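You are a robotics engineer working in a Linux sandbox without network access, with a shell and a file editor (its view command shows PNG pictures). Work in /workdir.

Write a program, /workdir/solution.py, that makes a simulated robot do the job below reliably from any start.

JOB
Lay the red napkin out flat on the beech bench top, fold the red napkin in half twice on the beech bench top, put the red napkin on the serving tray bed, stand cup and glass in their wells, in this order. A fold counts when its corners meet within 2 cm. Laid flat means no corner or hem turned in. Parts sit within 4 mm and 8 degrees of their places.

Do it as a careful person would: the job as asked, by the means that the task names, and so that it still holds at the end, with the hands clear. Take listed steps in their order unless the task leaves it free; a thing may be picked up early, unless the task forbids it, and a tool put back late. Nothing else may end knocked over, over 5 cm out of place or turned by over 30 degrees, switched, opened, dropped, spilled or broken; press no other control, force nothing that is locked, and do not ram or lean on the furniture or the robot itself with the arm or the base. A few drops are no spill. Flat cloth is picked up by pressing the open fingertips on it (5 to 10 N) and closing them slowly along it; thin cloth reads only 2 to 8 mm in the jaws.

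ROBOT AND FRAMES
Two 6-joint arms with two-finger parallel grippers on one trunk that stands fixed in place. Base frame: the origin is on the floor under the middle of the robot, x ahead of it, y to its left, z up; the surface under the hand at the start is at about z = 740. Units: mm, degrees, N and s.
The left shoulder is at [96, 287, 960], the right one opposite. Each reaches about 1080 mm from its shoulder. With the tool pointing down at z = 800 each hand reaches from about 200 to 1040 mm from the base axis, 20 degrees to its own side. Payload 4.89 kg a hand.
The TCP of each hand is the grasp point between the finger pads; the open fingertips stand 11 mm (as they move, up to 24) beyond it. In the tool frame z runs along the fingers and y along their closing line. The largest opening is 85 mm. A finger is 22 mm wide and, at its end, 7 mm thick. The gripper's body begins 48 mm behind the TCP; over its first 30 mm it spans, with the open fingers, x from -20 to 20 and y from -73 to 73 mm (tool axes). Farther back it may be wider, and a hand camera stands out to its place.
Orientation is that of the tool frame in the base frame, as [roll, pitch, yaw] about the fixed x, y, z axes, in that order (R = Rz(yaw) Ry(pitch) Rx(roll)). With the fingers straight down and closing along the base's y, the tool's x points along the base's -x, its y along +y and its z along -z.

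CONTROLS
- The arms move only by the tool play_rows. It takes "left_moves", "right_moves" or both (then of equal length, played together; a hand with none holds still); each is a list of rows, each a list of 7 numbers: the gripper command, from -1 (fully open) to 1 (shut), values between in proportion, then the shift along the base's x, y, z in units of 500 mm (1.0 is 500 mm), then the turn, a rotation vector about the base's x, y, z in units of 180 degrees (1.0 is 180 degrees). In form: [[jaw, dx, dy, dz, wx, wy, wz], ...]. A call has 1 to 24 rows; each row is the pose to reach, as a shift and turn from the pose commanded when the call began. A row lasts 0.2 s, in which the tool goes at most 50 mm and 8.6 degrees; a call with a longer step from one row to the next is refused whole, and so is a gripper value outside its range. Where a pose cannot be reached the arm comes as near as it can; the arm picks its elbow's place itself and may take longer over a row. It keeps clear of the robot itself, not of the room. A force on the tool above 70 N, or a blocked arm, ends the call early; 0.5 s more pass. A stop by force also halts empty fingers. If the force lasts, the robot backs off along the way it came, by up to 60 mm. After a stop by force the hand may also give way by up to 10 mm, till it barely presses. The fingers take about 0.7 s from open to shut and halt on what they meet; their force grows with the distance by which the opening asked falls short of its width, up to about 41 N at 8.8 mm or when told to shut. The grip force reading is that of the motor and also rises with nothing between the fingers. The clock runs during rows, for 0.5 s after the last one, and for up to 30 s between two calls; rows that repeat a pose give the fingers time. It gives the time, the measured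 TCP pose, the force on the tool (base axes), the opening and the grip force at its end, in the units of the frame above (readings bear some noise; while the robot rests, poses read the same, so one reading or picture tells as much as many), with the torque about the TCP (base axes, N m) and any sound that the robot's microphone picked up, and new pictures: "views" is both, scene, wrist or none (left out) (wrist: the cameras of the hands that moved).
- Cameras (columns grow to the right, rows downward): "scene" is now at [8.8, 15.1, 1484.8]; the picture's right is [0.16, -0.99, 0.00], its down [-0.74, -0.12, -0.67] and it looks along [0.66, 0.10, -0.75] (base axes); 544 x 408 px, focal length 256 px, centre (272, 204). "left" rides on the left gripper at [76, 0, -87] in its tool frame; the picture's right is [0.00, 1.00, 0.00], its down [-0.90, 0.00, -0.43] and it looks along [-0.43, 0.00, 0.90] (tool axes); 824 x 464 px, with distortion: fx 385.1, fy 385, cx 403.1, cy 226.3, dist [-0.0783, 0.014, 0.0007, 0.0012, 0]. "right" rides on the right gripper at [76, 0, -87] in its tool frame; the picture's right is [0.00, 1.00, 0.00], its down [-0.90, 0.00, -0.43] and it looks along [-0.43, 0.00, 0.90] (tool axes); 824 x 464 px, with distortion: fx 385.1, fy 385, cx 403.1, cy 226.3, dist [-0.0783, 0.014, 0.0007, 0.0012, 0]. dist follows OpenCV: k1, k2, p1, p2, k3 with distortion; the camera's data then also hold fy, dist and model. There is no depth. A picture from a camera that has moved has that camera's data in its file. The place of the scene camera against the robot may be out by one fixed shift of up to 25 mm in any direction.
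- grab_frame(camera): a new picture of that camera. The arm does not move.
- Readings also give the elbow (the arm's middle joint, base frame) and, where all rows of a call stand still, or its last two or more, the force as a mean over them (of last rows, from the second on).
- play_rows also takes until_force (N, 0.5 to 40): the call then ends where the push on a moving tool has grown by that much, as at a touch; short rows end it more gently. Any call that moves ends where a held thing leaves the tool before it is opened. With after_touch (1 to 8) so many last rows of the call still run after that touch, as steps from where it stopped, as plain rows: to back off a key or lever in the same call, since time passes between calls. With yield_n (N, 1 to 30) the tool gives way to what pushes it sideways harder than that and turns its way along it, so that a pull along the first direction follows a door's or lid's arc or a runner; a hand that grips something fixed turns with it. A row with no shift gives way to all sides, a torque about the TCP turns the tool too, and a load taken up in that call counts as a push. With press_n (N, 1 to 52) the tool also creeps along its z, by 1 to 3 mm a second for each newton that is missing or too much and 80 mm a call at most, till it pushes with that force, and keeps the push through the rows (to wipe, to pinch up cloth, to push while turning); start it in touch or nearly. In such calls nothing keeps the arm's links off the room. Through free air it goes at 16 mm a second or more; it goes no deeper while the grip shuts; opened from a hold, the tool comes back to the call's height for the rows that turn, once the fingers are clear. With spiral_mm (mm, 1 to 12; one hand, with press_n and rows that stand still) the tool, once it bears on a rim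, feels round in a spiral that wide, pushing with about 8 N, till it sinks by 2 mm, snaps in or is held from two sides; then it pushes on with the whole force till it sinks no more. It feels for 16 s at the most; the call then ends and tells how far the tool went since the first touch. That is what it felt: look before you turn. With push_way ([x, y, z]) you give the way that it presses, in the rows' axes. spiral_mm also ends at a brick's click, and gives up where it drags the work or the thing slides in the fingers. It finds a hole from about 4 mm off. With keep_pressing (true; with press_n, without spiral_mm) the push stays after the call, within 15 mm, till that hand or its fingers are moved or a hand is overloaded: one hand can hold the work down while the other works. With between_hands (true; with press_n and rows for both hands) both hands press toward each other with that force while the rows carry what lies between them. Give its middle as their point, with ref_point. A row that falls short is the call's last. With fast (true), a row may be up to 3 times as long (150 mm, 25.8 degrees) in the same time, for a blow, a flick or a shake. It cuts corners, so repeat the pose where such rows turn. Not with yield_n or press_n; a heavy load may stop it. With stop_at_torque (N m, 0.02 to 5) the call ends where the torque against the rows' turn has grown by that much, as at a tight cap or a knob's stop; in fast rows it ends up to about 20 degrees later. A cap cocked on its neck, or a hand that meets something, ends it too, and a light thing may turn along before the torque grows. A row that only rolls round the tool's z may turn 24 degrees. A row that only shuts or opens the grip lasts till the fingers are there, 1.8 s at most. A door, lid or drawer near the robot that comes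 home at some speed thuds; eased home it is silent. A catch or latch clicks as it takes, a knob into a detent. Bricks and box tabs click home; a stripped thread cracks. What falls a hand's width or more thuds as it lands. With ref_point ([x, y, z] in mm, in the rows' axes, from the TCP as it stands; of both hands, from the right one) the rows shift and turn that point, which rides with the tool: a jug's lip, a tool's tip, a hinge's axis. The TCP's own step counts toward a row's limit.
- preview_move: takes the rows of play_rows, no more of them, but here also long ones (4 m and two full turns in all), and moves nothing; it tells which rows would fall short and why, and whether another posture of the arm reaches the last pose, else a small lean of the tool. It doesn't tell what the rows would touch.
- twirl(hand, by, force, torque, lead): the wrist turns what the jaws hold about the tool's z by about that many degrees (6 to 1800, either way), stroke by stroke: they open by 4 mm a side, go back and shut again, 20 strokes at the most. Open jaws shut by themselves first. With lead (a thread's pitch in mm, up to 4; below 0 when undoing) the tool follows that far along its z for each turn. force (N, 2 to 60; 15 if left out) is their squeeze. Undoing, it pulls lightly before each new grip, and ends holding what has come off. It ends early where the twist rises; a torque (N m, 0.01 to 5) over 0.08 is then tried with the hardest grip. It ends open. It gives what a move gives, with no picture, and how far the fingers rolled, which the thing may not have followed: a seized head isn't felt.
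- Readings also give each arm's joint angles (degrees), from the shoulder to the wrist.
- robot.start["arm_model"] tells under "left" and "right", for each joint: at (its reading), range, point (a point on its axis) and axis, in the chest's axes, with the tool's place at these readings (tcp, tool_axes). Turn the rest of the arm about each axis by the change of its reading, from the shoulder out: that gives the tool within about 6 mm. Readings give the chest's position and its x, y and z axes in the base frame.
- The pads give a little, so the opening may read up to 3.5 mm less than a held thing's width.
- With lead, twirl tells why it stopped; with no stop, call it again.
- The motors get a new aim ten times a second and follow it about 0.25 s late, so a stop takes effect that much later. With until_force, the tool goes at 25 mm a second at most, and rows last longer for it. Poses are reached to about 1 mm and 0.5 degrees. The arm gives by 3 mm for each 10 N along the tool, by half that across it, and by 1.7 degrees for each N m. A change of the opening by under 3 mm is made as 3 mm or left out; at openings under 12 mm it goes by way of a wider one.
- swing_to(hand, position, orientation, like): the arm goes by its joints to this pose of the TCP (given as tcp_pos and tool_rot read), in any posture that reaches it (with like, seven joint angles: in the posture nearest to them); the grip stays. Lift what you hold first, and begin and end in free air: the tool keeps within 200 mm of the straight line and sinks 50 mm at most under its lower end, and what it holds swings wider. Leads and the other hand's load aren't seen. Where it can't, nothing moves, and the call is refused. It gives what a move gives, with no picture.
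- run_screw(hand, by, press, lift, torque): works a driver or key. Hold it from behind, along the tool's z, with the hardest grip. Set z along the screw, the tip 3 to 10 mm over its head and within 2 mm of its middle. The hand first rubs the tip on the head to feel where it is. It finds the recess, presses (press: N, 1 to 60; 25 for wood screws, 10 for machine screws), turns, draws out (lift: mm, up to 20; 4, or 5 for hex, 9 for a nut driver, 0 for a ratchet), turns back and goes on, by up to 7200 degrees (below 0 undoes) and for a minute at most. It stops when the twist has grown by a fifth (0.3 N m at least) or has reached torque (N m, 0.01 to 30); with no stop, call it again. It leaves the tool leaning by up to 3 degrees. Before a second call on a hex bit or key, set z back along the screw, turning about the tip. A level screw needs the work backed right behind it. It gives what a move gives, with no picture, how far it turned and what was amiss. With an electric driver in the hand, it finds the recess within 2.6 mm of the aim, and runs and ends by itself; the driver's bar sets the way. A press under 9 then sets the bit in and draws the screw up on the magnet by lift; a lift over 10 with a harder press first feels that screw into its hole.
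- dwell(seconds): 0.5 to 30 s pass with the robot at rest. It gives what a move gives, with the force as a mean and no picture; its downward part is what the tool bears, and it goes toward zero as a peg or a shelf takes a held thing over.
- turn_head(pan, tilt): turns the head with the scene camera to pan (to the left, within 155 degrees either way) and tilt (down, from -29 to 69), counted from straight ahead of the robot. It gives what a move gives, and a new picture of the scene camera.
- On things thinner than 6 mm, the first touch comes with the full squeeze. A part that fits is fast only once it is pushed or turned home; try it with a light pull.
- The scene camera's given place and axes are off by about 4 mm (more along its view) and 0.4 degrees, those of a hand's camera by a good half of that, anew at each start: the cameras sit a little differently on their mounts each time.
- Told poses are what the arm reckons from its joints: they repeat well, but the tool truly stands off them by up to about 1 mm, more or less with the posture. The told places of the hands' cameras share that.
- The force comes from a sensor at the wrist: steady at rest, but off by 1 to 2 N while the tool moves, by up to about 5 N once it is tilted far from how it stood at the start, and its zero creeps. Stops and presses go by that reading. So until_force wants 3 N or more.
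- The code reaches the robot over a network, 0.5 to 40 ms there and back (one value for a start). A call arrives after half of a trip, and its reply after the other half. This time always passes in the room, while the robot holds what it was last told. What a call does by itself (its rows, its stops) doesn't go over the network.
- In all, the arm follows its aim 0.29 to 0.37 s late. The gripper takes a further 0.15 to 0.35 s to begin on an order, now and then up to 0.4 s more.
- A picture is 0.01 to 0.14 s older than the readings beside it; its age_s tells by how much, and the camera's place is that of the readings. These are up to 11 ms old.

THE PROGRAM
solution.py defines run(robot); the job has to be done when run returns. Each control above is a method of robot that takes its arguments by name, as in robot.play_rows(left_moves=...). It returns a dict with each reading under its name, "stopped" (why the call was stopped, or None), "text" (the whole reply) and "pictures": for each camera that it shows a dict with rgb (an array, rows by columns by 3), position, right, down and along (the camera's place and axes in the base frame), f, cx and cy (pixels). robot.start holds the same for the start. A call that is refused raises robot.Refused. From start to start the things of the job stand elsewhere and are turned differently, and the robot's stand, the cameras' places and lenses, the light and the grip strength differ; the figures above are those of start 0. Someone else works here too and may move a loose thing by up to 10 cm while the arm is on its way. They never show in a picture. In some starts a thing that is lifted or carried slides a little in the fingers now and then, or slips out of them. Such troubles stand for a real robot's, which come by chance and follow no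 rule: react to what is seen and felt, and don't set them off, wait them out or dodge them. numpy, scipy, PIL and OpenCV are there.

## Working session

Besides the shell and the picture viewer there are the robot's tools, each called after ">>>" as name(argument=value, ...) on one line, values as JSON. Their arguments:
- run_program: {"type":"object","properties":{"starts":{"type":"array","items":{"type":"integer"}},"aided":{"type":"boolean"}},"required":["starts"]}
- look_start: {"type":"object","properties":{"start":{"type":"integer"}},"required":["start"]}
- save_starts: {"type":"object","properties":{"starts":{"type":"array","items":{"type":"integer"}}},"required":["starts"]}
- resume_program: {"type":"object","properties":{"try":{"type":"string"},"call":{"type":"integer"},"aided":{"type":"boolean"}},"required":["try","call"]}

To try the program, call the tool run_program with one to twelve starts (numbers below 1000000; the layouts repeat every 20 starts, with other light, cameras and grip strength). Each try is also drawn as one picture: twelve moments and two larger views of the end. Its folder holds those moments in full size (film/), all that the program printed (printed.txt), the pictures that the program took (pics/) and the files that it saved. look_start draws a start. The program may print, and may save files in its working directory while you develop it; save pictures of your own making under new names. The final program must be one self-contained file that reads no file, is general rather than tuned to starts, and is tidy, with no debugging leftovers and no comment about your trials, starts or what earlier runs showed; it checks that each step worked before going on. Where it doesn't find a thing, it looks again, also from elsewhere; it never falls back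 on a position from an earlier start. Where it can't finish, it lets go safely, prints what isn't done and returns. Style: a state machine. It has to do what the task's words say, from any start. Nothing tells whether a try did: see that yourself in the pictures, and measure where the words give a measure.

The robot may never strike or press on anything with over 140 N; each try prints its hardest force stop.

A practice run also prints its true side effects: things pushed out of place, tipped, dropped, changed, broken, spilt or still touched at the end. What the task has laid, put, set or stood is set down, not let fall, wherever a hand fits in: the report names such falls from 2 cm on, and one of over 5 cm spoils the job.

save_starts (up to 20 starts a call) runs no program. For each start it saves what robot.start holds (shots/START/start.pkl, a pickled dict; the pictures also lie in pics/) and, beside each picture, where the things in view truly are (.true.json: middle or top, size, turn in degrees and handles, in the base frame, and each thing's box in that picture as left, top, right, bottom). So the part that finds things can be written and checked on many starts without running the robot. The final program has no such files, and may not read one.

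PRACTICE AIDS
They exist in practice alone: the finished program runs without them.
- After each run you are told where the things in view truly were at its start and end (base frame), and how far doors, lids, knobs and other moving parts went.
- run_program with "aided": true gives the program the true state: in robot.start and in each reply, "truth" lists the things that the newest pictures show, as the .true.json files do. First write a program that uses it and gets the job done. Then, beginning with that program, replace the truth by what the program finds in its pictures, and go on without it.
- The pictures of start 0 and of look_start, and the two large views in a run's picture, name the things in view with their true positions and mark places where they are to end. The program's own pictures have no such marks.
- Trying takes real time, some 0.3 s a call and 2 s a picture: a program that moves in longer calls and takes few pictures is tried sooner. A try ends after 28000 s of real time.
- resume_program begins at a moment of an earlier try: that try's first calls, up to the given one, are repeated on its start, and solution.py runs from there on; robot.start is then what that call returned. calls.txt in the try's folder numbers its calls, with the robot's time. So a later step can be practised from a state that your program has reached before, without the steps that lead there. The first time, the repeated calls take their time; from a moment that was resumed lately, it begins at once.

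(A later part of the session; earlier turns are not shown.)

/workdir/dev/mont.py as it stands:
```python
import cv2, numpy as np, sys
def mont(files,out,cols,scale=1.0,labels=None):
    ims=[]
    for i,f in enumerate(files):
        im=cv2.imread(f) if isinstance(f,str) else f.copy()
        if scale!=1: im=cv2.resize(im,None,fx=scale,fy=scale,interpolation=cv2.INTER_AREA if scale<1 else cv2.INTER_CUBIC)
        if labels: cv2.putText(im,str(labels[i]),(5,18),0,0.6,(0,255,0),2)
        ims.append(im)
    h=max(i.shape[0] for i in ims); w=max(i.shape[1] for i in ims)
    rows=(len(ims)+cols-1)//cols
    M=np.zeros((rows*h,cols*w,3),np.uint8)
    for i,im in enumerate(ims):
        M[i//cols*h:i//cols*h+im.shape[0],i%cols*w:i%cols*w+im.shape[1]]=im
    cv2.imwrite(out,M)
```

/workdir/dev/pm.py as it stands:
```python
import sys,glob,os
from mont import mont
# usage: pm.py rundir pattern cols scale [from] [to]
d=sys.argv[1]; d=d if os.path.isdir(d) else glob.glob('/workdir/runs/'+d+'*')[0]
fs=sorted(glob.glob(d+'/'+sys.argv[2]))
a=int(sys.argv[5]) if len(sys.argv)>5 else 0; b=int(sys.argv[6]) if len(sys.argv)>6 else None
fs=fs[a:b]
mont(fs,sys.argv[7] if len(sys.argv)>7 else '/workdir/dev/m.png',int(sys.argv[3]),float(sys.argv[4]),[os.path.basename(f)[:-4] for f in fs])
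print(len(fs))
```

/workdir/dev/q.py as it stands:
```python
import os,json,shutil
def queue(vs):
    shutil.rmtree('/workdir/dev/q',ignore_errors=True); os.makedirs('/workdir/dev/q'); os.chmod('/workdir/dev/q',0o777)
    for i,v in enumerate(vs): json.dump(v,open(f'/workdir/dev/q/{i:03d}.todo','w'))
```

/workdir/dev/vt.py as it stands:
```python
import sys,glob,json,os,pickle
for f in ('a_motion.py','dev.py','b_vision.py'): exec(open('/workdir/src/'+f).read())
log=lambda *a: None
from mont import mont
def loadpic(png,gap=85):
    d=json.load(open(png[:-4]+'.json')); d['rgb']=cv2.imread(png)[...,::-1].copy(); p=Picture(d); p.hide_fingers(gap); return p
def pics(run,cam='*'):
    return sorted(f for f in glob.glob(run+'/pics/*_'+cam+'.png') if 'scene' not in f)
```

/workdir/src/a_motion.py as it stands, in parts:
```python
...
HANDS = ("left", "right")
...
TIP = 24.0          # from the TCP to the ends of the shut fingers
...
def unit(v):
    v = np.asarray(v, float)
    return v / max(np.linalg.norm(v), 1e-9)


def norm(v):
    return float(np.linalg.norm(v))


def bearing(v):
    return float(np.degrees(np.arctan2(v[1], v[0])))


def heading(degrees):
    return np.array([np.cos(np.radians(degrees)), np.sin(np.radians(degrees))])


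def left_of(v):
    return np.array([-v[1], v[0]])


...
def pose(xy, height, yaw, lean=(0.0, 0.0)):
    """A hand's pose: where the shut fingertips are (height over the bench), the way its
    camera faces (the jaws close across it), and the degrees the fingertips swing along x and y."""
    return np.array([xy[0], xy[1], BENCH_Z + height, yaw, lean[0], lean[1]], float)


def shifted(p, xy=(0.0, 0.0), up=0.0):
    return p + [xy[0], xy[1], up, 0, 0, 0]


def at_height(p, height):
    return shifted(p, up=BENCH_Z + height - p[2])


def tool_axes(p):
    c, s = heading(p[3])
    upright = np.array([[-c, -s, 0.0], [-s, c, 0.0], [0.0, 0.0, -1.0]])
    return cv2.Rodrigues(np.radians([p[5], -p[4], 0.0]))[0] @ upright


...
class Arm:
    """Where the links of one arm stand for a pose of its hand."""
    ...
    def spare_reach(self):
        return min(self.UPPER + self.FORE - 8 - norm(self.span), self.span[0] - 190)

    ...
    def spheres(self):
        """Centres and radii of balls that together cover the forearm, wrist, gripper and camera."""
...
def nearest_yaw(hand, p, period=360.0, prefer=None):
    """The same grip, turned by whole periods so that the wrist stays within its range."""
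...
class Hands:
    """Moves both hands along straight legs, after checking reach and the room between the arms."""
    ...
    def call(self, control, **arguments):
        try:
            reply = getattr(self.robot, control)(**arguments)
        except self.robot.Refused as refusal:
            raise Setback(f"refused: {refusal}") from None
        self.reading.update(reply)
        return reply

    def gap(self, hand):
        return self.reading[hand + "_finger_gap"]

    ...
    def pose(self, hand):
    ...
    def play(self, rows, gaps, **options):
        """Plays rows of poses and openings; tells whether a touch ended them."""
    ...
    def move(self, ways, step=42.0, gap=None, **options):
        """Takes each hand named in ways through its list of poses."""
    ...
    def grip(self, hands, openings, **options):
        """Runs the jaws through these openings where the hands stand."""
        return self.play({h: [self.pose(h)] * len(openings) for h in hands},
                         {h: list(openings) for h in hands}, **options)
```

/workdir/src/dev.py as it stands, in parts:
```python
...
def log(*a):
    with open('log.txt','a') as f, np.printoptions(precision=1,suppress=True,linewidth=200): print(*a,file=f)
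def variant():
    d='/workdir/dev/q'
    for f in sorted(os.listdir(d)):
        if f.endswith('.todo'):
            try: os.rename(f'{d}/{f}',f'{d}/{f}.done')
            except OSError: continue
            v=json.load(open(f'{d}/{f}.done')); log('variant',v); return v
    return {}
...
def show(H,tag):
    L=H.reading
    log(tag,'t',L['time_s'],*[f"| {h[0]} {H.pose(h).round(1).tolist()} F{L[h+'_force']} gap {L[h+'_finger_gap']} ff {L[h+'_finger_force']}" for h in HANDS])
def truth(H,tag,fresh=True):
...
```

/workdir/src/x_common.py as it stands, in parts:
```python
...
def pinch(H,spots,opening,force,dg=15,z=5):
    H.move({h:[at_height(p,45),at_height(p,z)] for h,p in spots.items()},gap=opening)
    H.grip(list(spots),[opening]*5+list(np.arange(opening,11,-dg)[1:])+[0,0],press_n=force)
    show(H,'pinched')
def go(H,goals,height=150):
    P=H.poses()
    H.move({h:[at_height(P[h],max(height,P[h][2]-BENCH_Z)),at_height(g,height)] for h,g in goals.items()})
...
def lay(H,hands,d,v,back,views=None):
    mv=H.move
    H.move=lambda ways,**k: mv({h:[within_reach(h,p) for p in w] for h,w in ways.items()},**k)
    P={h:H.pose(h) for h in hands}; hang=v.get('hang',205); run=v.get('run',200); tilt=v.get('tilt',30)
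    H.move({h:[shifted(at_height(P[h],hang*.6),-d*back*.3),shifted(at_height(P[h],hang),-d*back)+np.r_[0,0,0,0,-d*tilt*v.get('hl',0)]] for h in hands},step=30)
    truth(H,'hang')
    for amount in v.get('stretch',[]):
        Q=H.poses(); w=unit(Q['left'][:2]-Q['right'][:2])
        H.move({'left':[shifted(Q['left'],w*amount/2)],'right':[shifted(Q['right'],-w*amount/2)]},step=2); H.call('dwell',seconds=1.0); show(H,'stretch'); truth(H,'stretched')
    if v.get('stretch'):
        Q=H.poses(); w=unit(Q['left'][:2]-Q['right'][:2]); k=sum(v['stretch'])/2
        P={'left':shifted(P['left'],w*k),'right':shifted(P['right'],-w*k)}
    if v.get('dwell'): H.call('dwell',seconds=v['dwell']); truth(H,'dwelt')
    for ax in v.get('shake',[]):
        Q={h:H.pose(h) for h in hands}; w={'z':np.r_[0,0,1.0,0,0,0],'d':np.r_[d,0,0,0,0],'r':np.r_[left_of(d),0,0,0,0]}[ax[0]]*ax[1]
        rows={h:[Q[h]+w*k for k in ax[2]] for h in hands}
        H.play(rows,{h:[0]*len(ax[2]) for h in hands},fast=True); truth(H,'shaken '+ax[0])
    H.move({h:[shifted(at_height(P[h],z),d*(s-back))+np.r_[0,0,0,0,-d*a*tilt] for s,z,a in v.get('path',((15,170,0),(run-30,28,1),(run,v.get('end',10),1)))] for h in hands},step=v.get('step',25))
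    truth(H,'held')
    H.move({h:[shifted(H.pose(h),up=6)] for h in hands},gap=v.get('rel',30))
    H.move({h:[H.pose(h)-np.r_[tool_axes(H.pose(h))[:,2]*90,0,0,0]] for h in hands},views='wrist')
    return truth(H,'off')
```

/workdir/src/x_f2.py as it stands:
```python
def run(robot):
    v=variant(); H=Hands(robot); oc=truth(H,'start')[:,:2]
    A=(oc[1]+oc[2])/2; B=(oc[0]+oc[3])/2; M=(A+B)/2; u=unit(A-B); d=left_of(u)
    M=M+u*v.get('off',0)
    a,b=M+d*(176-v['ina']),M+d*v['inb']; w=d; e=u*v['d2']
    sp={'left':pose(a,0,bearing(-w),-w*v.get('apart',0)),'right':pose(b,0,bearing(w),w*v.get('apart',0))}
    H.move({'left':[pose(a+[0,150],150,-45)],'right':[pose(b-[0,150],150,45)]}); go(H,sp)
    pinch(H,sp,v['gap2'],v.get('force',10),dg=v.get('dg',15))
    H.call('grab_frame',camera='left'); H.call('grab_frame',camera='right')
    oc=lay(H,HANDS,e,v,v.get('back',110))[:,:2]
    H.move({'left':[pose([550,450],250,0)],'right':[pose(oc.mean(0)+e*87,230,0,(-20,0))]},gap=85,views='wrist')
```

>>> resume_program(try="031_start9", call=57, aided=true)

```text
start 9: the program ran to its end; ended at 243 s after 62 calls; force stops 0; side effects: none; picture: runs/037_start9/film.png
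truly, at the start (base frame, mm): red napkin middle [718.0, -240.0, 748.0], its own corners [[676.0, -117.0, 741.0], [771.0, -291.0, 758.0], [730.0, -193.0, 755.0], [845.0, -234.0, 749.0]], 36% lying open; beech bench top top [730.0, 200.0, 740.0], turned 90.0 degrees; serving tray bed top [629.0, 534.0, 746.0], turned 112.0 degrees; serving tray middle [590.0, 518.0, 747.0], turned 112.0 degrees; orange demitasse cup middle [486.0, -177.0, 767.0], turned 161.0 degrees; small water glass middle [481.0, -285.0, 778.0], turned 95.0 degrees; almond cookie box middle [435.0, -470.0, 759.0], turned -3.0 degrees; shipping label middle [675.0, -525.0, 815.0], turned -90.0 degrees
truly, at the end (base frame, mm): red napkin middle [689.0, 44.0, 748.0], its own corners [[573.0, -30.0, 741.0], [849.0, 10.0, 741.0], [865.0, -16.0, 743.0], [554.0, -51.0, 750.0]], 40% lying open; beech bench top top [730.0, 200.0, 740.0], turned 90.0 degrees; serving tray middle [590.0, 518.0, 747.0], turned 112.0 degrees; orange demitasse cup middle [486.0, -177.0, 767.0], turned 161.0 degrees; small water glass middle [481.0, -285.0, 778.0], turned 95.0 degrees; almond cookie box middle [435.0, -470.0, 759.0], turned -3.0 degrees; shipping label middle [675.0, -525.0, 815.0], turned -90.0 degrees; sugar cube box middle [558.0, -520.0, 755.0], turned -87.0 degrees; label feeder middle [705.0, -525.0, 777.0], turned -90.0 degrees; ground coffee pack middle [435.0, -565.0, 760.0], turned 2.0 degrees
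```

```bash
cd /workdir/dev; for r in 036 037; do cat ../runs/${r}_start9/log.txt | cut -c1-250; done
```

```text
variant {'tests': [[44, 31, 20, 10, 15], [44, 31, 20, 10, 15], [44, 31, 20, 10, 15], [44, 31, 20, 10, 15], [44, 31, 20, 5, 15], [44, 31, 20, 5, 15]]}
T start t 132.3 [[483, 44, 741], [842, 73, 743], [845, 69, 743], [493, 38, 743]] open 0.52 top 755.0 pairs [  5.   11.8 362.9]
(44, 31, 20, 10, 15) l gap 9.9 9.9 z up [ 1. 97.] | offs before [-3.  4.] up [52. 13.] after [9. 6.] z [5. 5.] len 353 316
(44, 31, 20, 10, 15) r gap 5.1 2.9 z up [ 75. 106.] | offs before [-30.  16.] up [ 3. 12.] after [-14.  10.] z [4. 9.] len 329 305
(44, 31, 20, 10, 15) l gap 1.9 1.9 z up [ 6. 96.] | offs before [11.  7.] up [57.  7.] after [12.  0.] z [5. 2.] len 338 293
(44, 31, 20, 10, 15) r gap 8.8 8.3 z up [ 76. 121.] | offs before [-36.  20.] up [-4.  8.] after [-4.  9.] z [1. 8.] len 324 310
(44, 31, 20, 5, 15) l gap 3.2 3.2 z up [ 97. 106.] | offs before [11.  1.] up [ 8. -2.] after [11.  3.] z [1. 1.] len 333 276
(44, 31, 20, 5, 15) r gap 3.5 3.5 z up [ 74. 104.] | offs before [-51.  26.] up [-8.  7.] after [24. 17.] z [1. 1.] len 279 293
variant {'tests': [[72, 45, 20, 10, 15], [72, 45, 20, 10, 15], [72, 45, 20, 10, 15], [72, 45, 20, 10, 15], [60, 45, 20, 10, 15], [60, 45, 20, 10, 15]]}
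T start t 132.3 [[483, 44, 741], [842, 73, 743], [845, 69, 743], [493, 38, 743]] open 0.52 top 755.0 pairs [  5.   11.8 362.9]
(72, 45, 20, 10, 15) l gap 3.2 3.2 z up [93. 96.] | offs before [-3.  4.] up [-2.  6.] after [-24.   8.] z [1. 1.] len 305 312
(72, 45, 20, 10, 15) r gap 4.8 4.8 z up [ 98. 107.] | offs before [-16.   7.] up [-9.  6.] after [-16.  13.] z [1. 1.] len 315 311
(72, 45, 20, 10, 15) l gap 3.2 3.2 z up [90. 89.] | offs before [-12.  14.] up [-1. 14.] after [-4. 22.] z [1. 1.] len 303 285
(72, 45, 20, 10, 15) r gap 6.7 3.5 z up [ 83. 106.] | offs before [-21.  17.] up [-3. 16.] after [-9. 16.] z [1. 1.] len 300 300
(60, 45, 20, 10, 15) l gap 5.1 3.2 z up [89. 86.] | offs before [-10.  19.] up [ 3. 24.] after [-9. 34.] z [1. 1.] len 284 278
(60, 45, 20, 10, 15) r gap 4.0 4.0 z up [90. 99.] | offs before [-13.  22.] up [14. 11.] after [19. 21.] z [ 1. 10.] len 279 313
```

```bash
cd /workdir/src; python3 - <<'EOF'
s=open('x_common.py').read()
a=s.index("    H.move({h:[shifted(at_height(P[h],hang*.6)"); b=s.index("    for amount")
s=s[:a]+"""    lean=np.r_[0,0,0,0,-d*tilt*v.get('hl',0)]; fw=v.get('fw',50)
    H.move({h:[shifted(at_height(P[h],100),d*0),shifted(at_height(P[h],hang+10),d*fw),shifted(at_height(P[h],hang+10),-d*back)+lean] for h in hands},step=30)
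    H.call('dwell',seconds=1.5); log('gaps',[H.gap(h) for h in hands])
    truth(H,'hang')
"""+s[b:]
s=s.replace("[1:])+[0,0],press_n=force)","[1:])+[0,0,0,0,0],press_n=force)").replace("    truth(H,'held')\n","")
open('x_common.py','w').write(s)
EOF
cat a_motion.py dev.py x_common.py x_f2.py > ../solution.py; cd ../dev; python3 -c "
from q import queue
P=[[30,190,0.6],[130,135,0.6],[240,28,1],[265,10,1]]
queue([dict(ina=18,inb=22,d2=-1,gap2=g,tilt=25,path=P,back=130,hl=0.6,apart=a) for g,a in ((80,0),(72,0),(52,0))])"
```

```text
(no output)
```

>>> resume_program(try="031_start9", call=57, aided=true)

```text
start 9: the program ran to its end; ended at 162 s after 15 calls; force stops 0; side effects: none; picture: runs/038_start9/film.png
truly, at the start (base frame, mm): red napkin middle [718.0, -240.0, 748.0], its own corners [[676.0, -117.0, 741.0], [771.0, -291.0, 758.0], [730.0, -193.0, 755.0], [845.0, -234.0, 749.0]], 36% lying open; beech bench top top [730.0, 200.0, 740.0], turned 90.0 degrees; serving tray bed top [629.0, 534.0, 746.0], turned 112.0 degrees; serving tray middle [590.0, 518.0, 747.0], turned 112.0 degrees; orange demitasse cup middle [486.0, -177.0, 767.0], turned 161.0 degrees; small water glass middle [481.0, -285.0, 778.0], turned 95.0 degrees; almond cookie box middle [435.0, -470.0, 759.0], turned -3.0 degrees; shipping label middle [675.0, -525.0, 815.0], turned -90.0 degrees
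truly, at the end (base frame, mm): red napkin middle [591.0, 152.0, 746.0], its own corners [[721.0, 176.0, 751.0], [719.0, 150.0, 750.0], [678.0, 59.0, 741.0], [654.0, 51.0, 743.0]], 32% lying open; beech bench top top [730.0, 200.0, 740.0], turned 90.0 degrees; serving tray bed top [629.0, 534.0, 746.0], turned 112.0 degrees; serving tray middle [590.0, 518.0, 747.0], turned 112.0 degrees; orange demitasse cup middle [486.0, -177.0, 767.0], turned 161.0 degrees; small water glass middle [481.0, -285.0, 778.0], turned 95.0 degrees
```

>>> resume_program(try="031_start9", call=57, aided=true)

```text
start 9: the program ran to its end; ended at 167 s after 15 calls; force stops 0; side effects: none; picture: runs/039_start9/film.png
truly, at the start (base frame, mm): red napkin middle [718.0, -240.0, 748.0], its own corners [[676.0, -117.0, 741.0], [771.0, -291.0, 758.0], [730.0, -193.0, 755.0], [845.0, -234.0, 749.0]], 36% lying open; beech bench top top [730.0, 200.0, 740.0], turned 90.0 degrees; serving tray bed top [629.0, 534.0, 746.0], turned 112.0 degrees; serving tray middle [590.0, 518.0, 747.0], turned 112.0 degrees; orange demitasse cup middle [486.0, -177.0, 767.0], turned 161.0 degrees; small water glass middle [481.0, -285.0, 778.0], turned 95.0 degrees; almond cookie box middle [435.0, -470.0, 759.0], turned -3.0 degrees; shipping label middle [675.0, -525.0, 815.0], turned -90.0 degrees
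truly, at the end (base frame, mm): red napkin middle [587.0, 138.0, 745.0], its own corners [[701.0, 106.0, 744.0], [680.0, 57.0, 741.0], [676.0, 47.0, 741.0], [675.0, 76.0, 741.0]], 29% lying open; beech bench top top [730.0, 200.0, 740.0], turned 90.0 degrees; serving tray bed top [629.0, 534.0, 746.0], turned 112.0 degrees; serving tray middle [590.0, 518.0, 747.0], turned 112.0 degrees; orange demitasse cup middle [486.0, -177.0, 767.0], turned 161.0 degrees; small water glass middle [481.0, -285.0, 778.0], turned 95.0 degrees
```

>>> resume_program(try="031_start9", call=57, aided=true)

```text
start 9: the program ran to its end; ended at 165 s after 15 calls; force stops 0; side effects: none; picture: runs/040_start9/film.png
truly, at the start (base frame, mm): red napkin middle [718.0, -240.0, 748.0], its own corners [[676.0, -117.0, 741.0], [771.0, -291.0, 758.0], [730.0, -193.0, 755.0], [845.0, -234.0, 749.0]], 36% lying open; beech bench top top [730.0, 200.0, 740.0], turned 90.0 degrees; serving tray bed top [629.0, 534.0, 746.0], turned 112.0 degrees; serving tray middle [590.0, 518.0, 747.0], turned 112.0 degrees; orange demitasse cup middle [486.0, -177.0, 767.0], turned 161.0 degrees; small water glass middle [481.0, -285.0, 778.0], turned 95.0 degrees; almond cookie box middle [435.0, -470.0, 759.0], turned -3.0 degrees; shipping label middle [675.0, -525.0, 815.0], turned -90.0 degrees
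truly, at the end (base frame, mm): red napkin middle [607.0, 164.0, 745.0], its own corners [[740.0, 222.0, 741.0], [735.0, 203.0, 755.0], [692.0, 65.0, 743.0], [642.0, 50.0, 750.0]], 34% lying open; beech bench top top [730.0, 200.0, 740.0], turned 90.0 degrees; serving tray bed top [629.0, 534.0, 746.0], turned 112.0 degrees; serving tray middle [590.0, 518.0, 747.0], turned 112.0 degrees; orange demitasse cup middle [486.0, -177.0, 767.0], turned 161.0 degrees; small water glass middle [481.0, -285.0, 778.0], turned 95.0 degrees
```

```bash
cd /workdir/dev; for r in 038 039 040; do cat ../runs/${r}_start9/log.txt | grep -v 'T start'| cut -c1-250; done; python3 - <<'EOF'
import glob
from mont import mont
f=[]
for r in ('038','039','040'):
    g=sorted(glob.glob(f'../runs/{r}_start9/pics/*t.png')); f+= [g[-5],g[-3],g[-1]]
mont(f,'m.png',3,0.6)
EOF
```

```text
variant {'ina': 18, 'inb': 22, 'd2': -1, 'gap2': 80, 'tilt': 25, 'path': [[30, 190, 0.6], [130, 135, 0.6], [240, 28, 1], [265, 10, 1]], 'back': 130, 'hl': 0.6, 'apart': 0}
pinched t 144.9 | l [653.6, 213.5, 741.6, -85.1, 0.3, 0.0] F[1.4, -1.4, 10.2] gap 8.0 ff 30.9 | r [664.5, 78.8, 742.7, 94.9, 0.3, 0.4] F[0.3, 1.3, 11.2] gap 9.6 ff 42.2
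gaps [3.2, 9.6]
T hang t 151.0 [[776, 173, 746], [806, 156, 759], [795, 76, 804], [794, 63, 815]] open 0.08 top 978.0 pairs [ 17.1  36.9 131.1]
T off t 157.7 [[721, 176, 751], [719, 150, 750], [678, 59, 741], [654, 51, 743]] open 0.32 top 770.0 pairs [ 25.4  26.1 142. ]
variant {'ina': 18, 'inb': 22, 'd2': -1, 'gap2': 72, 'tilt': 25, 'path': [[30, 190, 0.6], [130, 135, 0.6], [240, 28, 1], [265, 10, 1]], 'back': 130, 'hl': 0.6, 'apart': 0}
pinched t 149.3 | l [652.8, 212.6, 741.5, -85.2, 0.2, -0.2] F[-0.8, -2.1, 8.9] gap 2.9 ff 9.9 | r [665.2, 78.9, 742.7, 94.9, 0.2, 0.1] F[-0.2, 1.7, 9.1] gap 2.9 ff 8.1
gaps [2.9, 2.9]
T hang t 155.2 [[780, 110, 772], [803, 66, 805], [805, 60, 809], [790, 82, 798]] open 0.07 top 975.0 pairs [ 7.5 21.8 67. ]
T off t 162.1 [[701, 106, 744], [680, 57, 741], [676, 47, 741], [675, 76, 741]] open 0.29 top 767.0 pairs [10.8 19.6 64.1]
variant {'ina': 18, 'inb': 22, 'd2': -1, 'gap2': 52, 'tilt': 25, 'path': [[30, 190, 0.6], [130, 135, 0.6], [240, 28, 1], [265, 10, 1]], 'back': 130, 'hl': 0.6, 'apart': 0}
pinched t 147.7 | l [653.5, 213.2, 741.5, -85.1, 0.2, -0.1] F[0.9, -1.5, 10.1] gap 3.5 ff 7.4 | r [664.5, 78.8, 742.8, 95.0, -0.0, 0.4] F[0.2, 0.8, 9.3] gap 10.4 ff 37.3
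gaps [3.2, 9.9]
T hang t 153.6 [[742, 212, 741], [791, 188, 741], [795, 78, 790], [790, 63, 799]] open 0.1 top 963.0 pairs [ 18.2  54.6 166.9]
T off t 160.3 [[740, 222, 741], [735, 203, 755], [692, 65, 743], [642, 50, 750]] open 0.34 top 771.0 pairs [ 24.1  52.7 198.2]
```

View /workdir/dev/m.png

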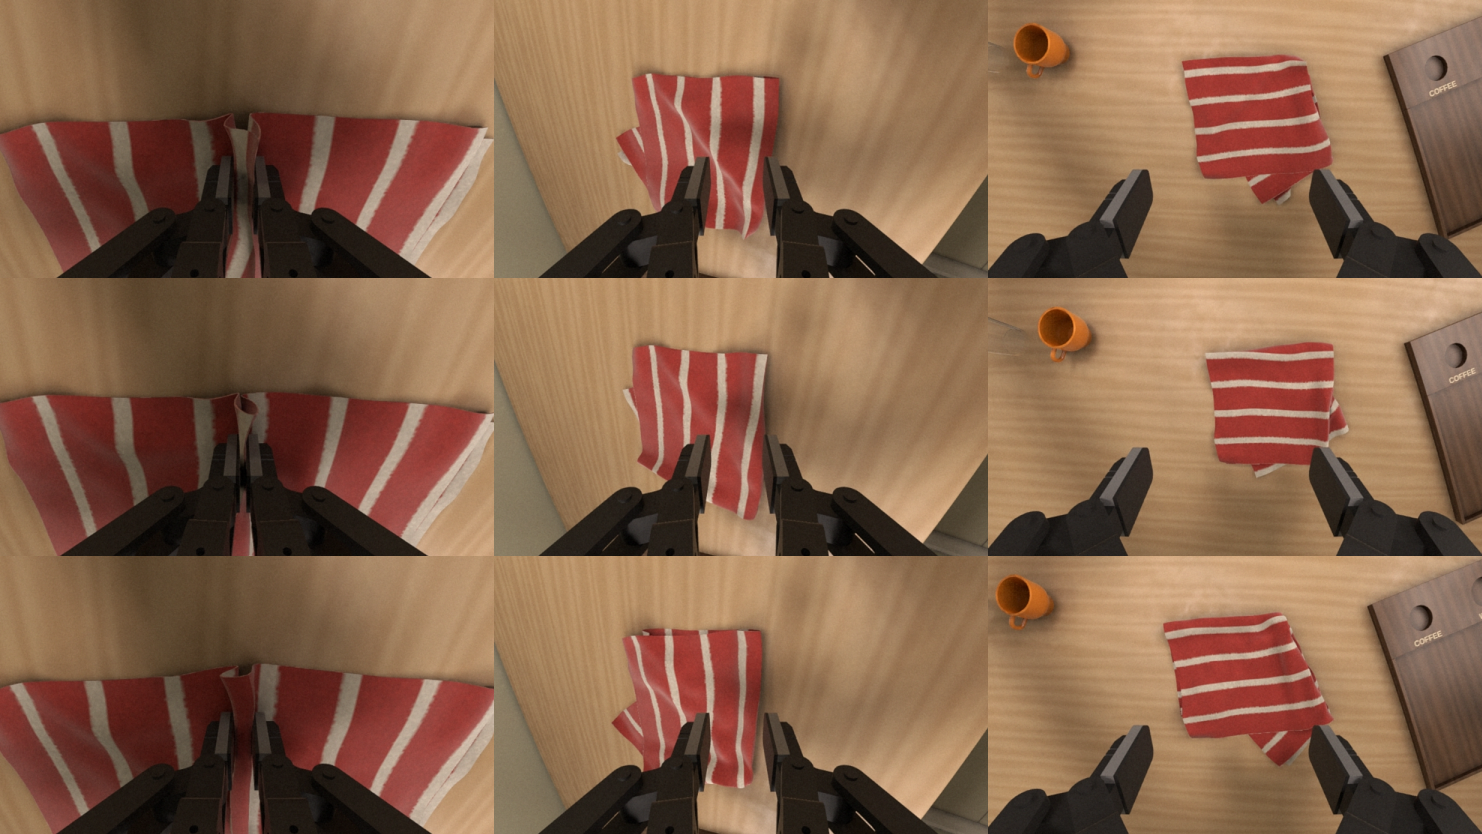

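```bash
cd /workdir/src; cat > x_f6.py <<'EOF'
def short(op): return 13.0*(op/85.0)**2.4
def run(robot):
    v=variant(); H=Hands(robot); oc=truth(H,'start')[:,:2]
    A=(oc[1]+oc[2])/2; B=(oc[0]+oc[3])/2; M=(A+B)/2; u=unit(A-B); d=left_of(u)
    M=M+u*v.get('off',0); op=v['gap2']
    a,b=M+d*(176-v['ina']),M+d*v['inb']; w=d; e=u*v['d2']
    sp={'left':pose(a,0,bearing(-w),-w*v['la']),'right':pose(b,0,bearing(w),w*v['lb'])}
    sp={'left':pose(a,0,bearing(w)-360,-w*v['la']),'right':pose(b,0,bearing(-w),w*v['lb'])} if v.get('flip') else sp
    sp={h:nearest_yaw(h,p) for h,p in sp.items()}; log(sp)
    H.move({'left':[pose(a+[0,150],150,sp['left'][3]/2)],'right':[pose(b-[0,150],150,sp['right'][3]/2)]}); go(H,sp,100)
    def at(h,o,z):
        p=sp[h]; lean=norm(p[4:]); q=at_height(p,z+11*np.sin(np.radians(lean))); q[:2]+=tool_axes(p)[:2,2]*short(o); q[2]+=tool_axes(p)[2,2]*short(op); return q
    H.move({h:[at(h,op,45),at(h,op,7)] for h in HANDS},gap=op); show(H,'low')
    ops=[op]*6+list(np.arange(op,11,-10)[1:])+[0]*5
    H.play({h:[at(h,o,7) for o in ops] for h in HANDS},{h:ops for h in HANDS},press_n=v.get('force',10),push_way=[0,0,-1]); show(H,'pinched')
    H.call('grab_frame',camera='left'); H.call('grab_frame',camera='right')
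    oc=lay(H,HANDS,e,v,v.get('back',110))[:,:2]
    H.move({'left':[pose([550,450],250,0)],'right':[pose(oc.mean(0)+e*87,230,0,(-20,0))]},gap=85,views='wrist')
EOF
cat a_motion.py dev.py x_common.py x_f6.py > ../solution.py; cd ../dev; cat > t1.py <<'EOF'
from vt import *
for yaw in (95,-85):
  for x,z,lx in ((664,12,0),(790,215,15),(530,15,25)):
    p=nearest_yaw('right',pose((x,70),z,yaw,(lx,55))); a=Arm('right',p); c,r=a.spheres()
    print(yaw,x,round(a.spare_reach()),round(a.roll),'lowest',(c[:,2]-r-740).round()[-20:], 'cam',c[-1].round())
EOF
python3 t1.py
```

```text
95 664 249 74 lowest [ 91.  83.  96. 108. 121. 135. 115.  95.  74.  54.  34.  38.  35.  33.
  30.  19.  17.  14. -12. -15.] cam [651. -79. 757.]
95 790 173 67 lowest [259. 244. 268. 292. 316. 329. 310. 291. 272. 253. 234. 250. 240. 230.
 219. 229. 219. 209. 194. 182.] cam [759. -77. 954.]
95 530 195 56 lowest [ 25.   5.  38.  70. 102. 115.  97.  80.  63.  45.  28.  53.  38.  23.
   8.  32.  17.   2.  -7. -24.] cam [489. -74. 748.]
-85 664 249 -106 lowest [ 91.  83.  96. 108. 121. 135. 115.  95.  74.  54.  34.  30.  33.  35.
  38.  14.  17.  19. 116. 118.] cam [677.  14. 890.]
-85 790 173 -113 lowest [259. 244. 268. 292. 316. 329. 310. 291. 272. 253. 234. 219. 230. 240.
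 250. 209. 219. 229. 308. 320.] cam [ 766.   14. 1092.]
-85 530 195 -124 lowest [ 25.   5.  38.  70. 102. 115.  97.  80.  63.  45.  28.   8.  23.  38.
  53.   2.  17.  32.  97. 114.] cam [481.  16. 886.]
```

```bash
cd /workdir/src; python3 - <<'EOF'
s=open('x_f6.py').read()
s=s.replace("pose(a,0,bearing(w)-360,-w*v['la'])","pose(a,0,bearing(-w),-w*v['la'])")
open('x_f6.py','w').write(s)
s=open('x_common.py').read()
s=s.replace("H.move({h:[H.pose(h)-np.r_[tool_axes(H.pose(h))[:,2]*90,0,0,0]] for h in hands},views='wrist')","H.move({h:[shifted(H.pose(h),d*v.get('sweep',0),v.get('sweep',0)*0.5),shifted(H.pose(h),d*v.get('sweep',0),v.get('sweep',0)*0.5)-np.r_[tool_axes(H.pose(h))[:,2]*90,0,0,0]] for h in hands},views='wrist')")
open('x_common.py','w').write(s)
s=open('x_f6.py').read()
s=s.replace("pose(oc.mean(0)+e*87,230,0,(-20,0))","pose(oc.mean(0)+e*87,230,0,(-10,0))")
open('x_f6.py','w').write(s)
EOF
cat a_motion.py dev.py x_common.py x_f6.py > ../solution.py; cd ../dev; python3 -c "
from q import queue
P=[[30,190,0.6],[130,135,0.6],[240,28,1],[265,14,1]]
queue([dict(ina=18,inb=20,d2=-1,gap2=85,tilt=0,path=P,back=110,la=0,lb=55,flip=1,sweep=30,hang=190)])"
```

```text
(no output)
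```

>>> resume_program(try="031_start9", call=57, aided=true)

```text
start 9: the program ran to its end; ended at 164 s after 15 calls; force stops 0; side effects: none; picture: runs/041_start9/film.png
truly, at the start (base frame, mm): red napkin middle [718.0, -240.0, 748.0], its own corners [[676.0, -117.0, 741.0], [771.0, -291.0, 758.0], [730.0, -193.0, 755.0], [845.0, -234.0, 749.0]], 36% lying open; beech bench top top [730.0, 200.0, 740.0], turned 90.0 degrees; serving tray bed top [629.0, 534.0, 746.0], turned 112.0 degrees; serving tray middle [590.0, 518.0, 747.0], turned 112.0 degrees; orange demitasse cup middle [486.0, -177.0, 767.0], turned 161.0 degrees; small water glass middle [481.0, -285.0, 778.0], turned 95.0 degrees; almond cookie box middle [435.0, -470.0, 759.0], turned -3.0 degrees; shipping label middle [675.0, -525.0, 815.0], turned -90.0 degrees
truly, at the end (base frame, mm): red napkin middle [555.0, 131.0, 745.0], its own corners [[653.0, 73.0, 741.0], [658.0, 64.0, 749.0], [639.0, 38.0, 741.0], [626.0, 52.0, 742.0]], 29% lying open; beech bench top top [730.0, 200.0, 740.0], turned 90.0 degrees; serving tray bed top [629.0, 534.0, 746.0], turned 112.0 degrees; serving tray middle [590.0, 518.0, 747.0], turned 112.0 degrees; orange demitasse cup middle [486.0, -177.0, 767.0], turned 161.0 degrees; small water glass middle [481.0, -284.0, 778.0], turned 95.0 degrees
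```

```bash
cd /workdir/dev; for r in 041; do cat ../runs/${r}_start9/log.txt | grep -v 'T start'| cut -c1-250; done; python3 pm.py 041 'pics/*t.png' 3 0.6 -6
```

```text
variant {'ina': 18, 'inb': 20, 'd2': -1, 'gap2': 85, 'tilt': 0, 'path': [[30, 190, 0.6], [130, 135, 0.6], [240, 28, 1], [265, 14, 1]], 'back': 110, 'la': 0, 'lb': 55, 'flip': 1, 'sweep': 30, 'hang': 190}
{'left': array([652.5, 213.4, 740. , -85.2,   0. ,  -0. ]), 'right': array([664.1,  75.9, 740. , -85.2,  -4.6,  54.8])}
low t 141.2 | l [652.6, 213.7, 734.4, -85.1, -0.0, 0.1] F[0.0, 0.0, 0.3] gap 85.1 ff 0.0 | r [663.9, 86.9, 748.5, -85.5, -4.3, 54.9] F[-1.4, 0.5, -2.7] gap 85.1 ff 0.1
pinched t 147.3 | l [653.6, 212.9, 741.3, -85.0, 0.5, -0.3] F[1.1, -1.1, 10.1] gap 6.7 ff 37.0 | r [664.7, 76.5, 750.8, -84.7, -4.6, 55.2] F[-0.3, 0.9, 9.3] gap 2.4 ff 42.3
gaps [2.9, 2.4]
T hang t 152.8 [[757, 86, 777], [781, 82, 778], [783, 59, 799], [759, 66, 792]] open 0.07 top 965.0 pairs [24.4 25.1 43.5]
T off t 159.8 [[653, 73, 741], [658, 64, 749], [639, 38, 741], [626, 52, 742]] open 0.29 top 772.0 pairs [13.  19.1 37.7]
6
```

View /workdir/dev/m.png

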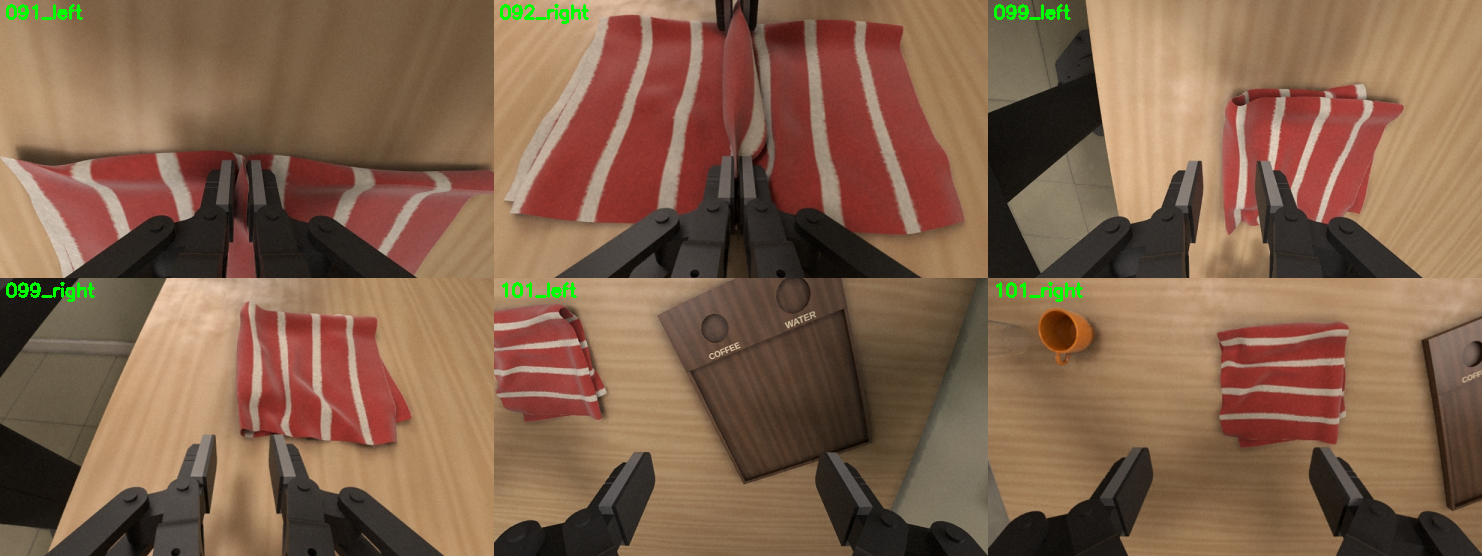

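```bash
cd /workdir/src; cat > x_g2.py <<'EOF'
def looking(xy,height,yaw,back=25.0):
    p=pose(xy,height,yaw,-back*heading(yaw))
    p[:3]-=tool_axes(p)@np.array([76,0,-87-TIP])
    return p
def run(robot):
    v=variant(); H=Hands(robot); oc=truth(H,'start')[:,:2]
    A=(oc[1]+oc[2])/2; B=(oc[0]+oc[3])/2; M=(A+B)/2; u=unit(A-B); d=left_of(u); op=v['op']
    H.move({'right':[looking(M-d*190,70,bearing(d),-45)]},gap=85)
    p=pose(M+d*v['inb']+u*v['off'],0,bearing(-d),-d*10)
    go(H,{'left':p},100); H.move({'left':[at_height(p,5)]},gap=op)
    H.grip(['left'],[op]*5+list(np.arange(op,39,-10)),press_n=10); H.call('grab_frame',camera='right')
    H.grip(['left'],[30,20,20,20],press_n=10); H.call('grab_frame',camera='right')
    H.grip(['left'],[12,12,12],press_n=10); H.call('grab_frame',camera='right'); show(H,'12')
    H.grip(['left'],[v['end']]*6,press_n=10); H.call('grab_frame',camera='right'); show(H,'0'); truth(H,'pinched')
    H.move({'left':[at_height(p,25)]},step=10); H.call('grab_frame',camera='right');  show(H,'25'); truth(H,'25')
    H.move({'left':[at_height(p,60)]},step=10); H.call('grab_frame',camera='right');  show(H,'60'); truth(H,'60')
EOF
cat a_motion.py dev.py x_common.py x_g2.py > ../solution.py; cd ../dev; python3 -c "
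from q import queue
queue([dict(op=72,inb=20,off=0,end=0),dict(op=72,inb=20,off=4,end=4)])"
```

```text
(no output)
```

>>> resume_program(try="031_start9", call=57, aided=true)

```text
start 9: the program ran to its end; ended at 154 s after 19 calls; force stops 0; side effects: et napkin is still touched; picture: runs/042_start9/film.png
truly, at the start (base frame, mm): red napkin middle [718.0, -240.0, 748.0], its own corners [[676.0, -117.0, 741.0], [771.0, -291.0, 758.0], [730.0, -193.0, 755.0], [845.0, -234.0, 749.0]], 36% lying open; beech bench top top [730.0, 200.0, 740.0], turned 90.0 degrees; serving tray bed top [629.0, 534.0, 746.0], turned 112.0 degrees; serving tray middle [590.0, 518.0, 747.0], turned 112.0 degrees; orange demitasse cup middle [486.0, -177.0, 767.0], turned 161.0 degrees; small water glass middle [481.0, -285.0, 778.0], turned 95.0 degrees; almond cookie box middle [435.0, -470.0, 759.0], turned -3.0 degrees; shipping label middle [675.0, -525.0, 815.0], turned -90.0 degrees
truly, at the end (base frame, mm): red napkin middle [665.0, 115.0, 760.0], its own corners [[559.0, 1.0, 741.0], [778.0, 24.0, 741.0], [775.0, 19.0, 742.0], [575.0, -2.0, 742.0]], 40% lying open; beech bench top top [730.0, 200.0, 740.0], turned 90.0 degrees; serving tray bed top [629.0, 534.0, 746.0], turned 112.0 degrees; serving tray middle [590.0, 518.0, 747.0], turned 112.0 degrees; orange demitasse cup middle [486.0, -177.0, 767.0], turned 161.0 degrees; small water glass middle [481.0, -285.0, 778.0], turned 95.0 degrees
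```

>>> resume_program(try="031_start9", call=57, aided=true)

```text
start 9: the program ran to its end; ended at 154 s after 19 calls; force stops 0; side effects: et napkin is still touched; picture: runs/043_start9/film.png
truly, at the start (base frame, mm): red napkin middle [718.0, -240.0, 748.0], its own corners [[676.0, -117.0, 741.0], [771.0, -291.0, 758.0], [730.0, -193.0, 755.0], [845.0, -234.0, 749.0]], 36% lying open; beech bench top top [730.0, 200.0, 740.0], turned 90.0 degrees; serving tray bed top [629.0, 534.0, 746.0], turned 112.0 degrees; serving tray middle [590.0, 518.0, 747.0], turned 112.0 degrees; orange demitasse cup middle [486.0, -177.0, 767.0], turned 161.0 degrees; small water glass middle [481.0, -285.0, 778.0], turned 95.0 degrees; almond cookie box middle [435.0, -470.0, 759.0], turned -3.0 degrees; shipping label middle [675.0, -525.0, 815.0], turned -90.0 degrees
truly, at the end (base frame, mm): red napkin middle [664.0, 121.0, 759.0], its own corners [[540.0, 14.0, 741.0], [787.0, 34.0, 741.0], [785.0, 29.0, 742.0], [557.0, 9.0, 742.0]], 41% lying open; beech bench top top [730.0, 200.0, 740.0], turned 90.0 degrees; serving tray bed top [629.0, 534.0, 746.0], turned 112.0 degrees; serving tray middle [590.0, 518.0, 747.0], turned 112.0 degrees; orange demitasse cup middle [486.0, -177.0, 767.0], turned 161.0 degrees; small water glass middle [481.0, -285.0, 778.0], turned 95.0 degrees
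```

```bash
cd /workdir/dev; for r in 042 043; do cat ../runs/${r}_start9/log.txt | grep -v 'T start'| sed 's/| r .*//' | cut -c1-250; done; python3 - <<'EOF'
import glob,cv2
from mont import mont
f=[]
for r in ('042','043'):
    g=sorted(glob.glob(f'../runs/{r}_start9/pics/*right.png')); f+= [cv2.imread(x)[60:260,300:500] for x in g[-6:]]
mont(f,'m.png',6,1.5)
EOF
```

```text
variant {'op': 72, 'inb': 20, 'off': 0, 'end': 0}
12 t 148.9 | l [664.7, 74.5, 743.3, -85.1, 0.9, -9.9] F[-1.0, 1.3, 9.4] gap 8.0 ff 2.3 
0 t 151.2 | l [665.3, 74.5, 743.1, -85.6, 1.1, -9.9] F[0.3, -0.8, 10.7] gap 3.2 ff 28.9 
T pinched t 151.2 [[532, 12, 741], [808, 41, 741], [806, 35, 742], [546, 8, 742]] open 0.46 top 777.0 pairs [  6.4  14.6 277.5]
25 t 152.5 | l [663.3, 76.3, 760.2, -85.0, 0.7, -10.0] F[-0.1, 0.4, -0.3] gap 3.2 ff 28.4 
T 25 t 152.5 [[533, 12, 741], [800, 37, 741], [799, 31, 742], [547, 7, 742]] open 0.45 top 794.0 pairs [  6.2  14.9 268.2]
60 t 154.1 | l [663.5, 75.5, 800.3, -85.0, 0.7, -10.1] F[-0.5, 0.2, -0.4] gap 3.2 ff 28.7 
T 60 t 154.1 [[559, 1, 741], [778, 24, 741], [775, 19, 742], [575, -2, 742]] open 0.4 top 833.0 pairs [  5.9  16.3 220.2]
variant {'op': 72, 'inb': 20, 'off': 4, 'end': 4}
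12 t 148.6 | l [668.8, 75.8, 742.9, -85.1, 1.2, -10.1] F[0.2, -0.6, 10.8] gap 9.9 ff 2.3 
0 t 150.8 | l [669.5, 76.0, 743.0, -85.1, 1.1, -9.8] F[-0.1, 1.7, 10.9] gap 3.2 ff 11.7 
T pinched t 150.8 [[524, 17, 741], [810, 45, 741], [809, 40, 742], [539, 12, 743]] open 0.46 top 771.0 pairs [  5.2  15.9 287.4]
25 t 152.2 | l [666.8, 76.1, 760.2, -85.0, 0.7, -10.0] F[-0.3, 0.3, -0.2] gap 3.2 ff 11.3 
T 25 t 152.2 [[523, 17, 741], [808, 43, 741], [806, 38, 742], [538, 12, 743]] open 0.46 top 789.0 pairs [  5.5  15.9 286.2]
60 t 153.7 | l [667.2, 76.4, 799.9, -85.5, 0.5, -10.0] F[-0.1, 0.2, -0.1] gap 3.2 ff 11.4 
T 60 t 153.7 [[540, 14, 741], [787, 34, 741], [785, 29, 742], [557, 9, 742]] open 0.41 top 828.0 pairs [  5.5  17.7 247.8]
```

View /workdir/dev/m.png

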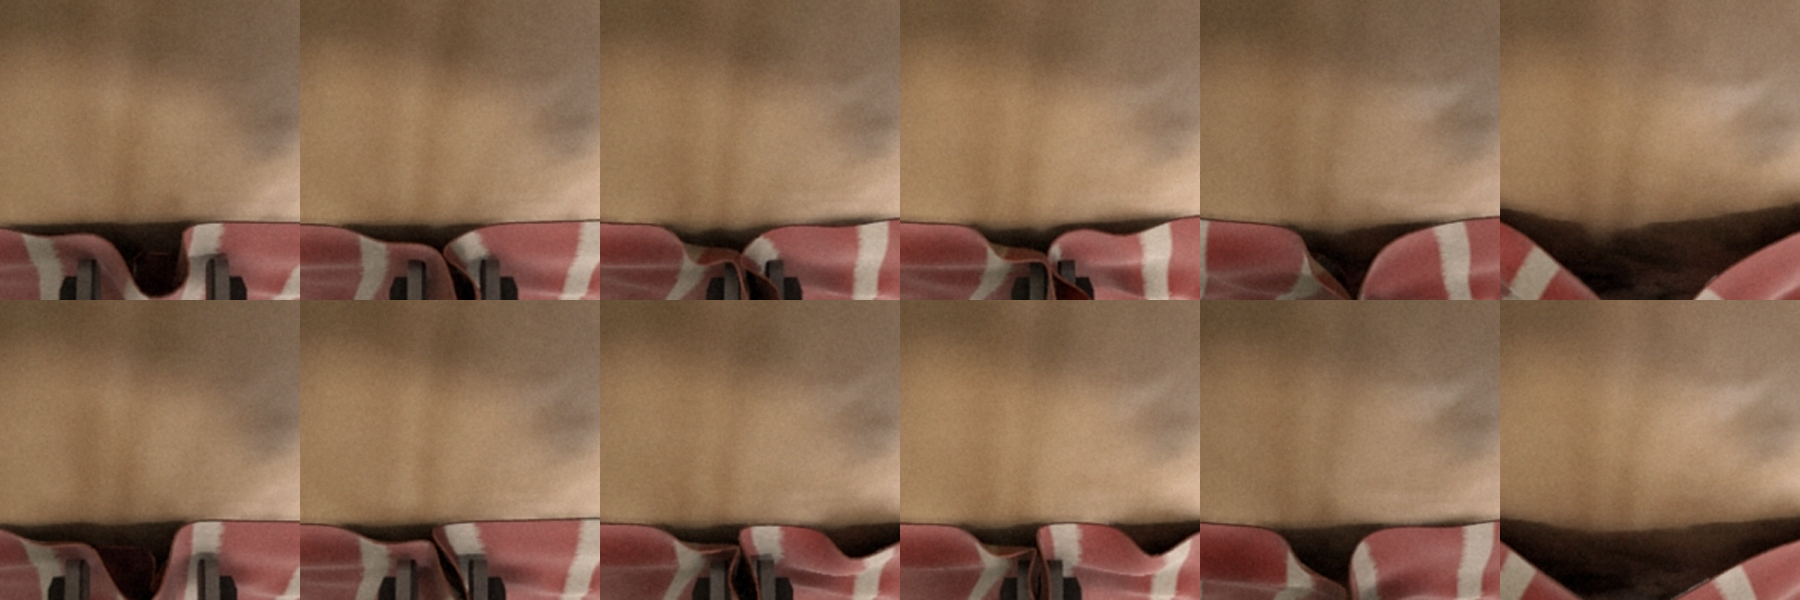

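```bash
cd /workdir/dev; python3 - <<'EOF'
import glob,cv2
from mont import mont
f=[]
for r in ('042','043'):
    g=sorted(glob.glob(f'../runs/{r}_start9/pics/*right.png'))[-6:]
    for k,x in enumerate(g):
        o=[0,0,0,0,30,100][k]; f.append(cv2.imread(x)[180+o:340+o,345:475][::-1,::-1])
mont(f,'m.png',6,2.3)
EOF
```

```text
(no output)
```

View /workdir/dev/m.png

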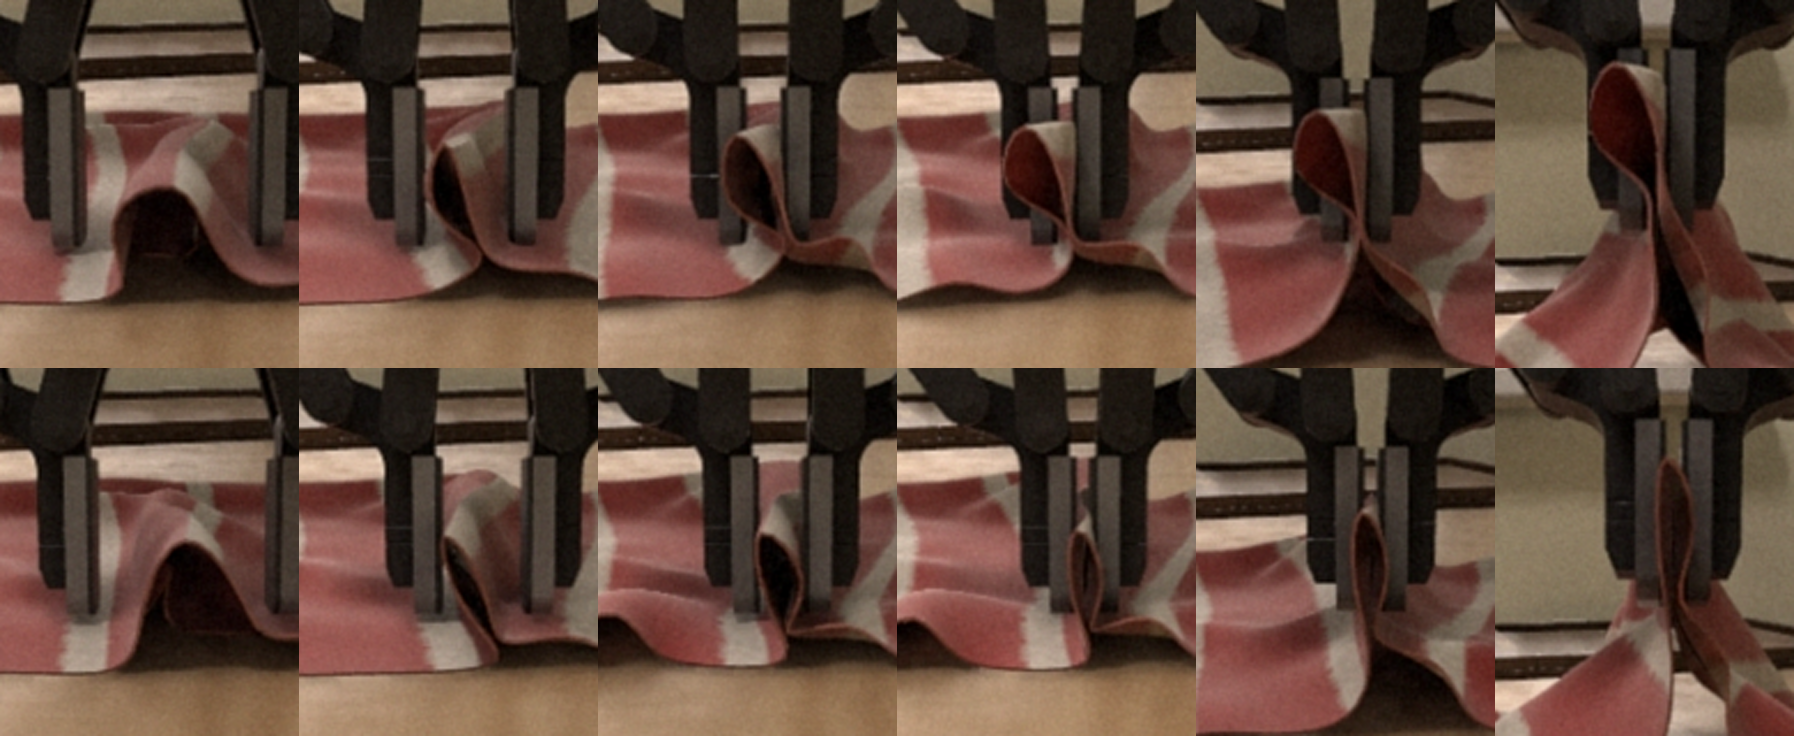

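```bash
cd /workdir/src; cat a_motion.py dev.py x_common.py x_f2.py > ../solution.py; cd ../dev; python3 -c "
from q import queue
P=[[30,190,0.6],[130,135,0.6],[240,28,1],[265,10,1]]
queue([dict(ina=18,inb=40,d2=-1,gap2=g,tilt=25,path=P,back=120,hl=0.6,apart=0,off=o,hang=195) for g,o in ((52,3),(76,3),(64,3))])"
```

```text
(no output)
```

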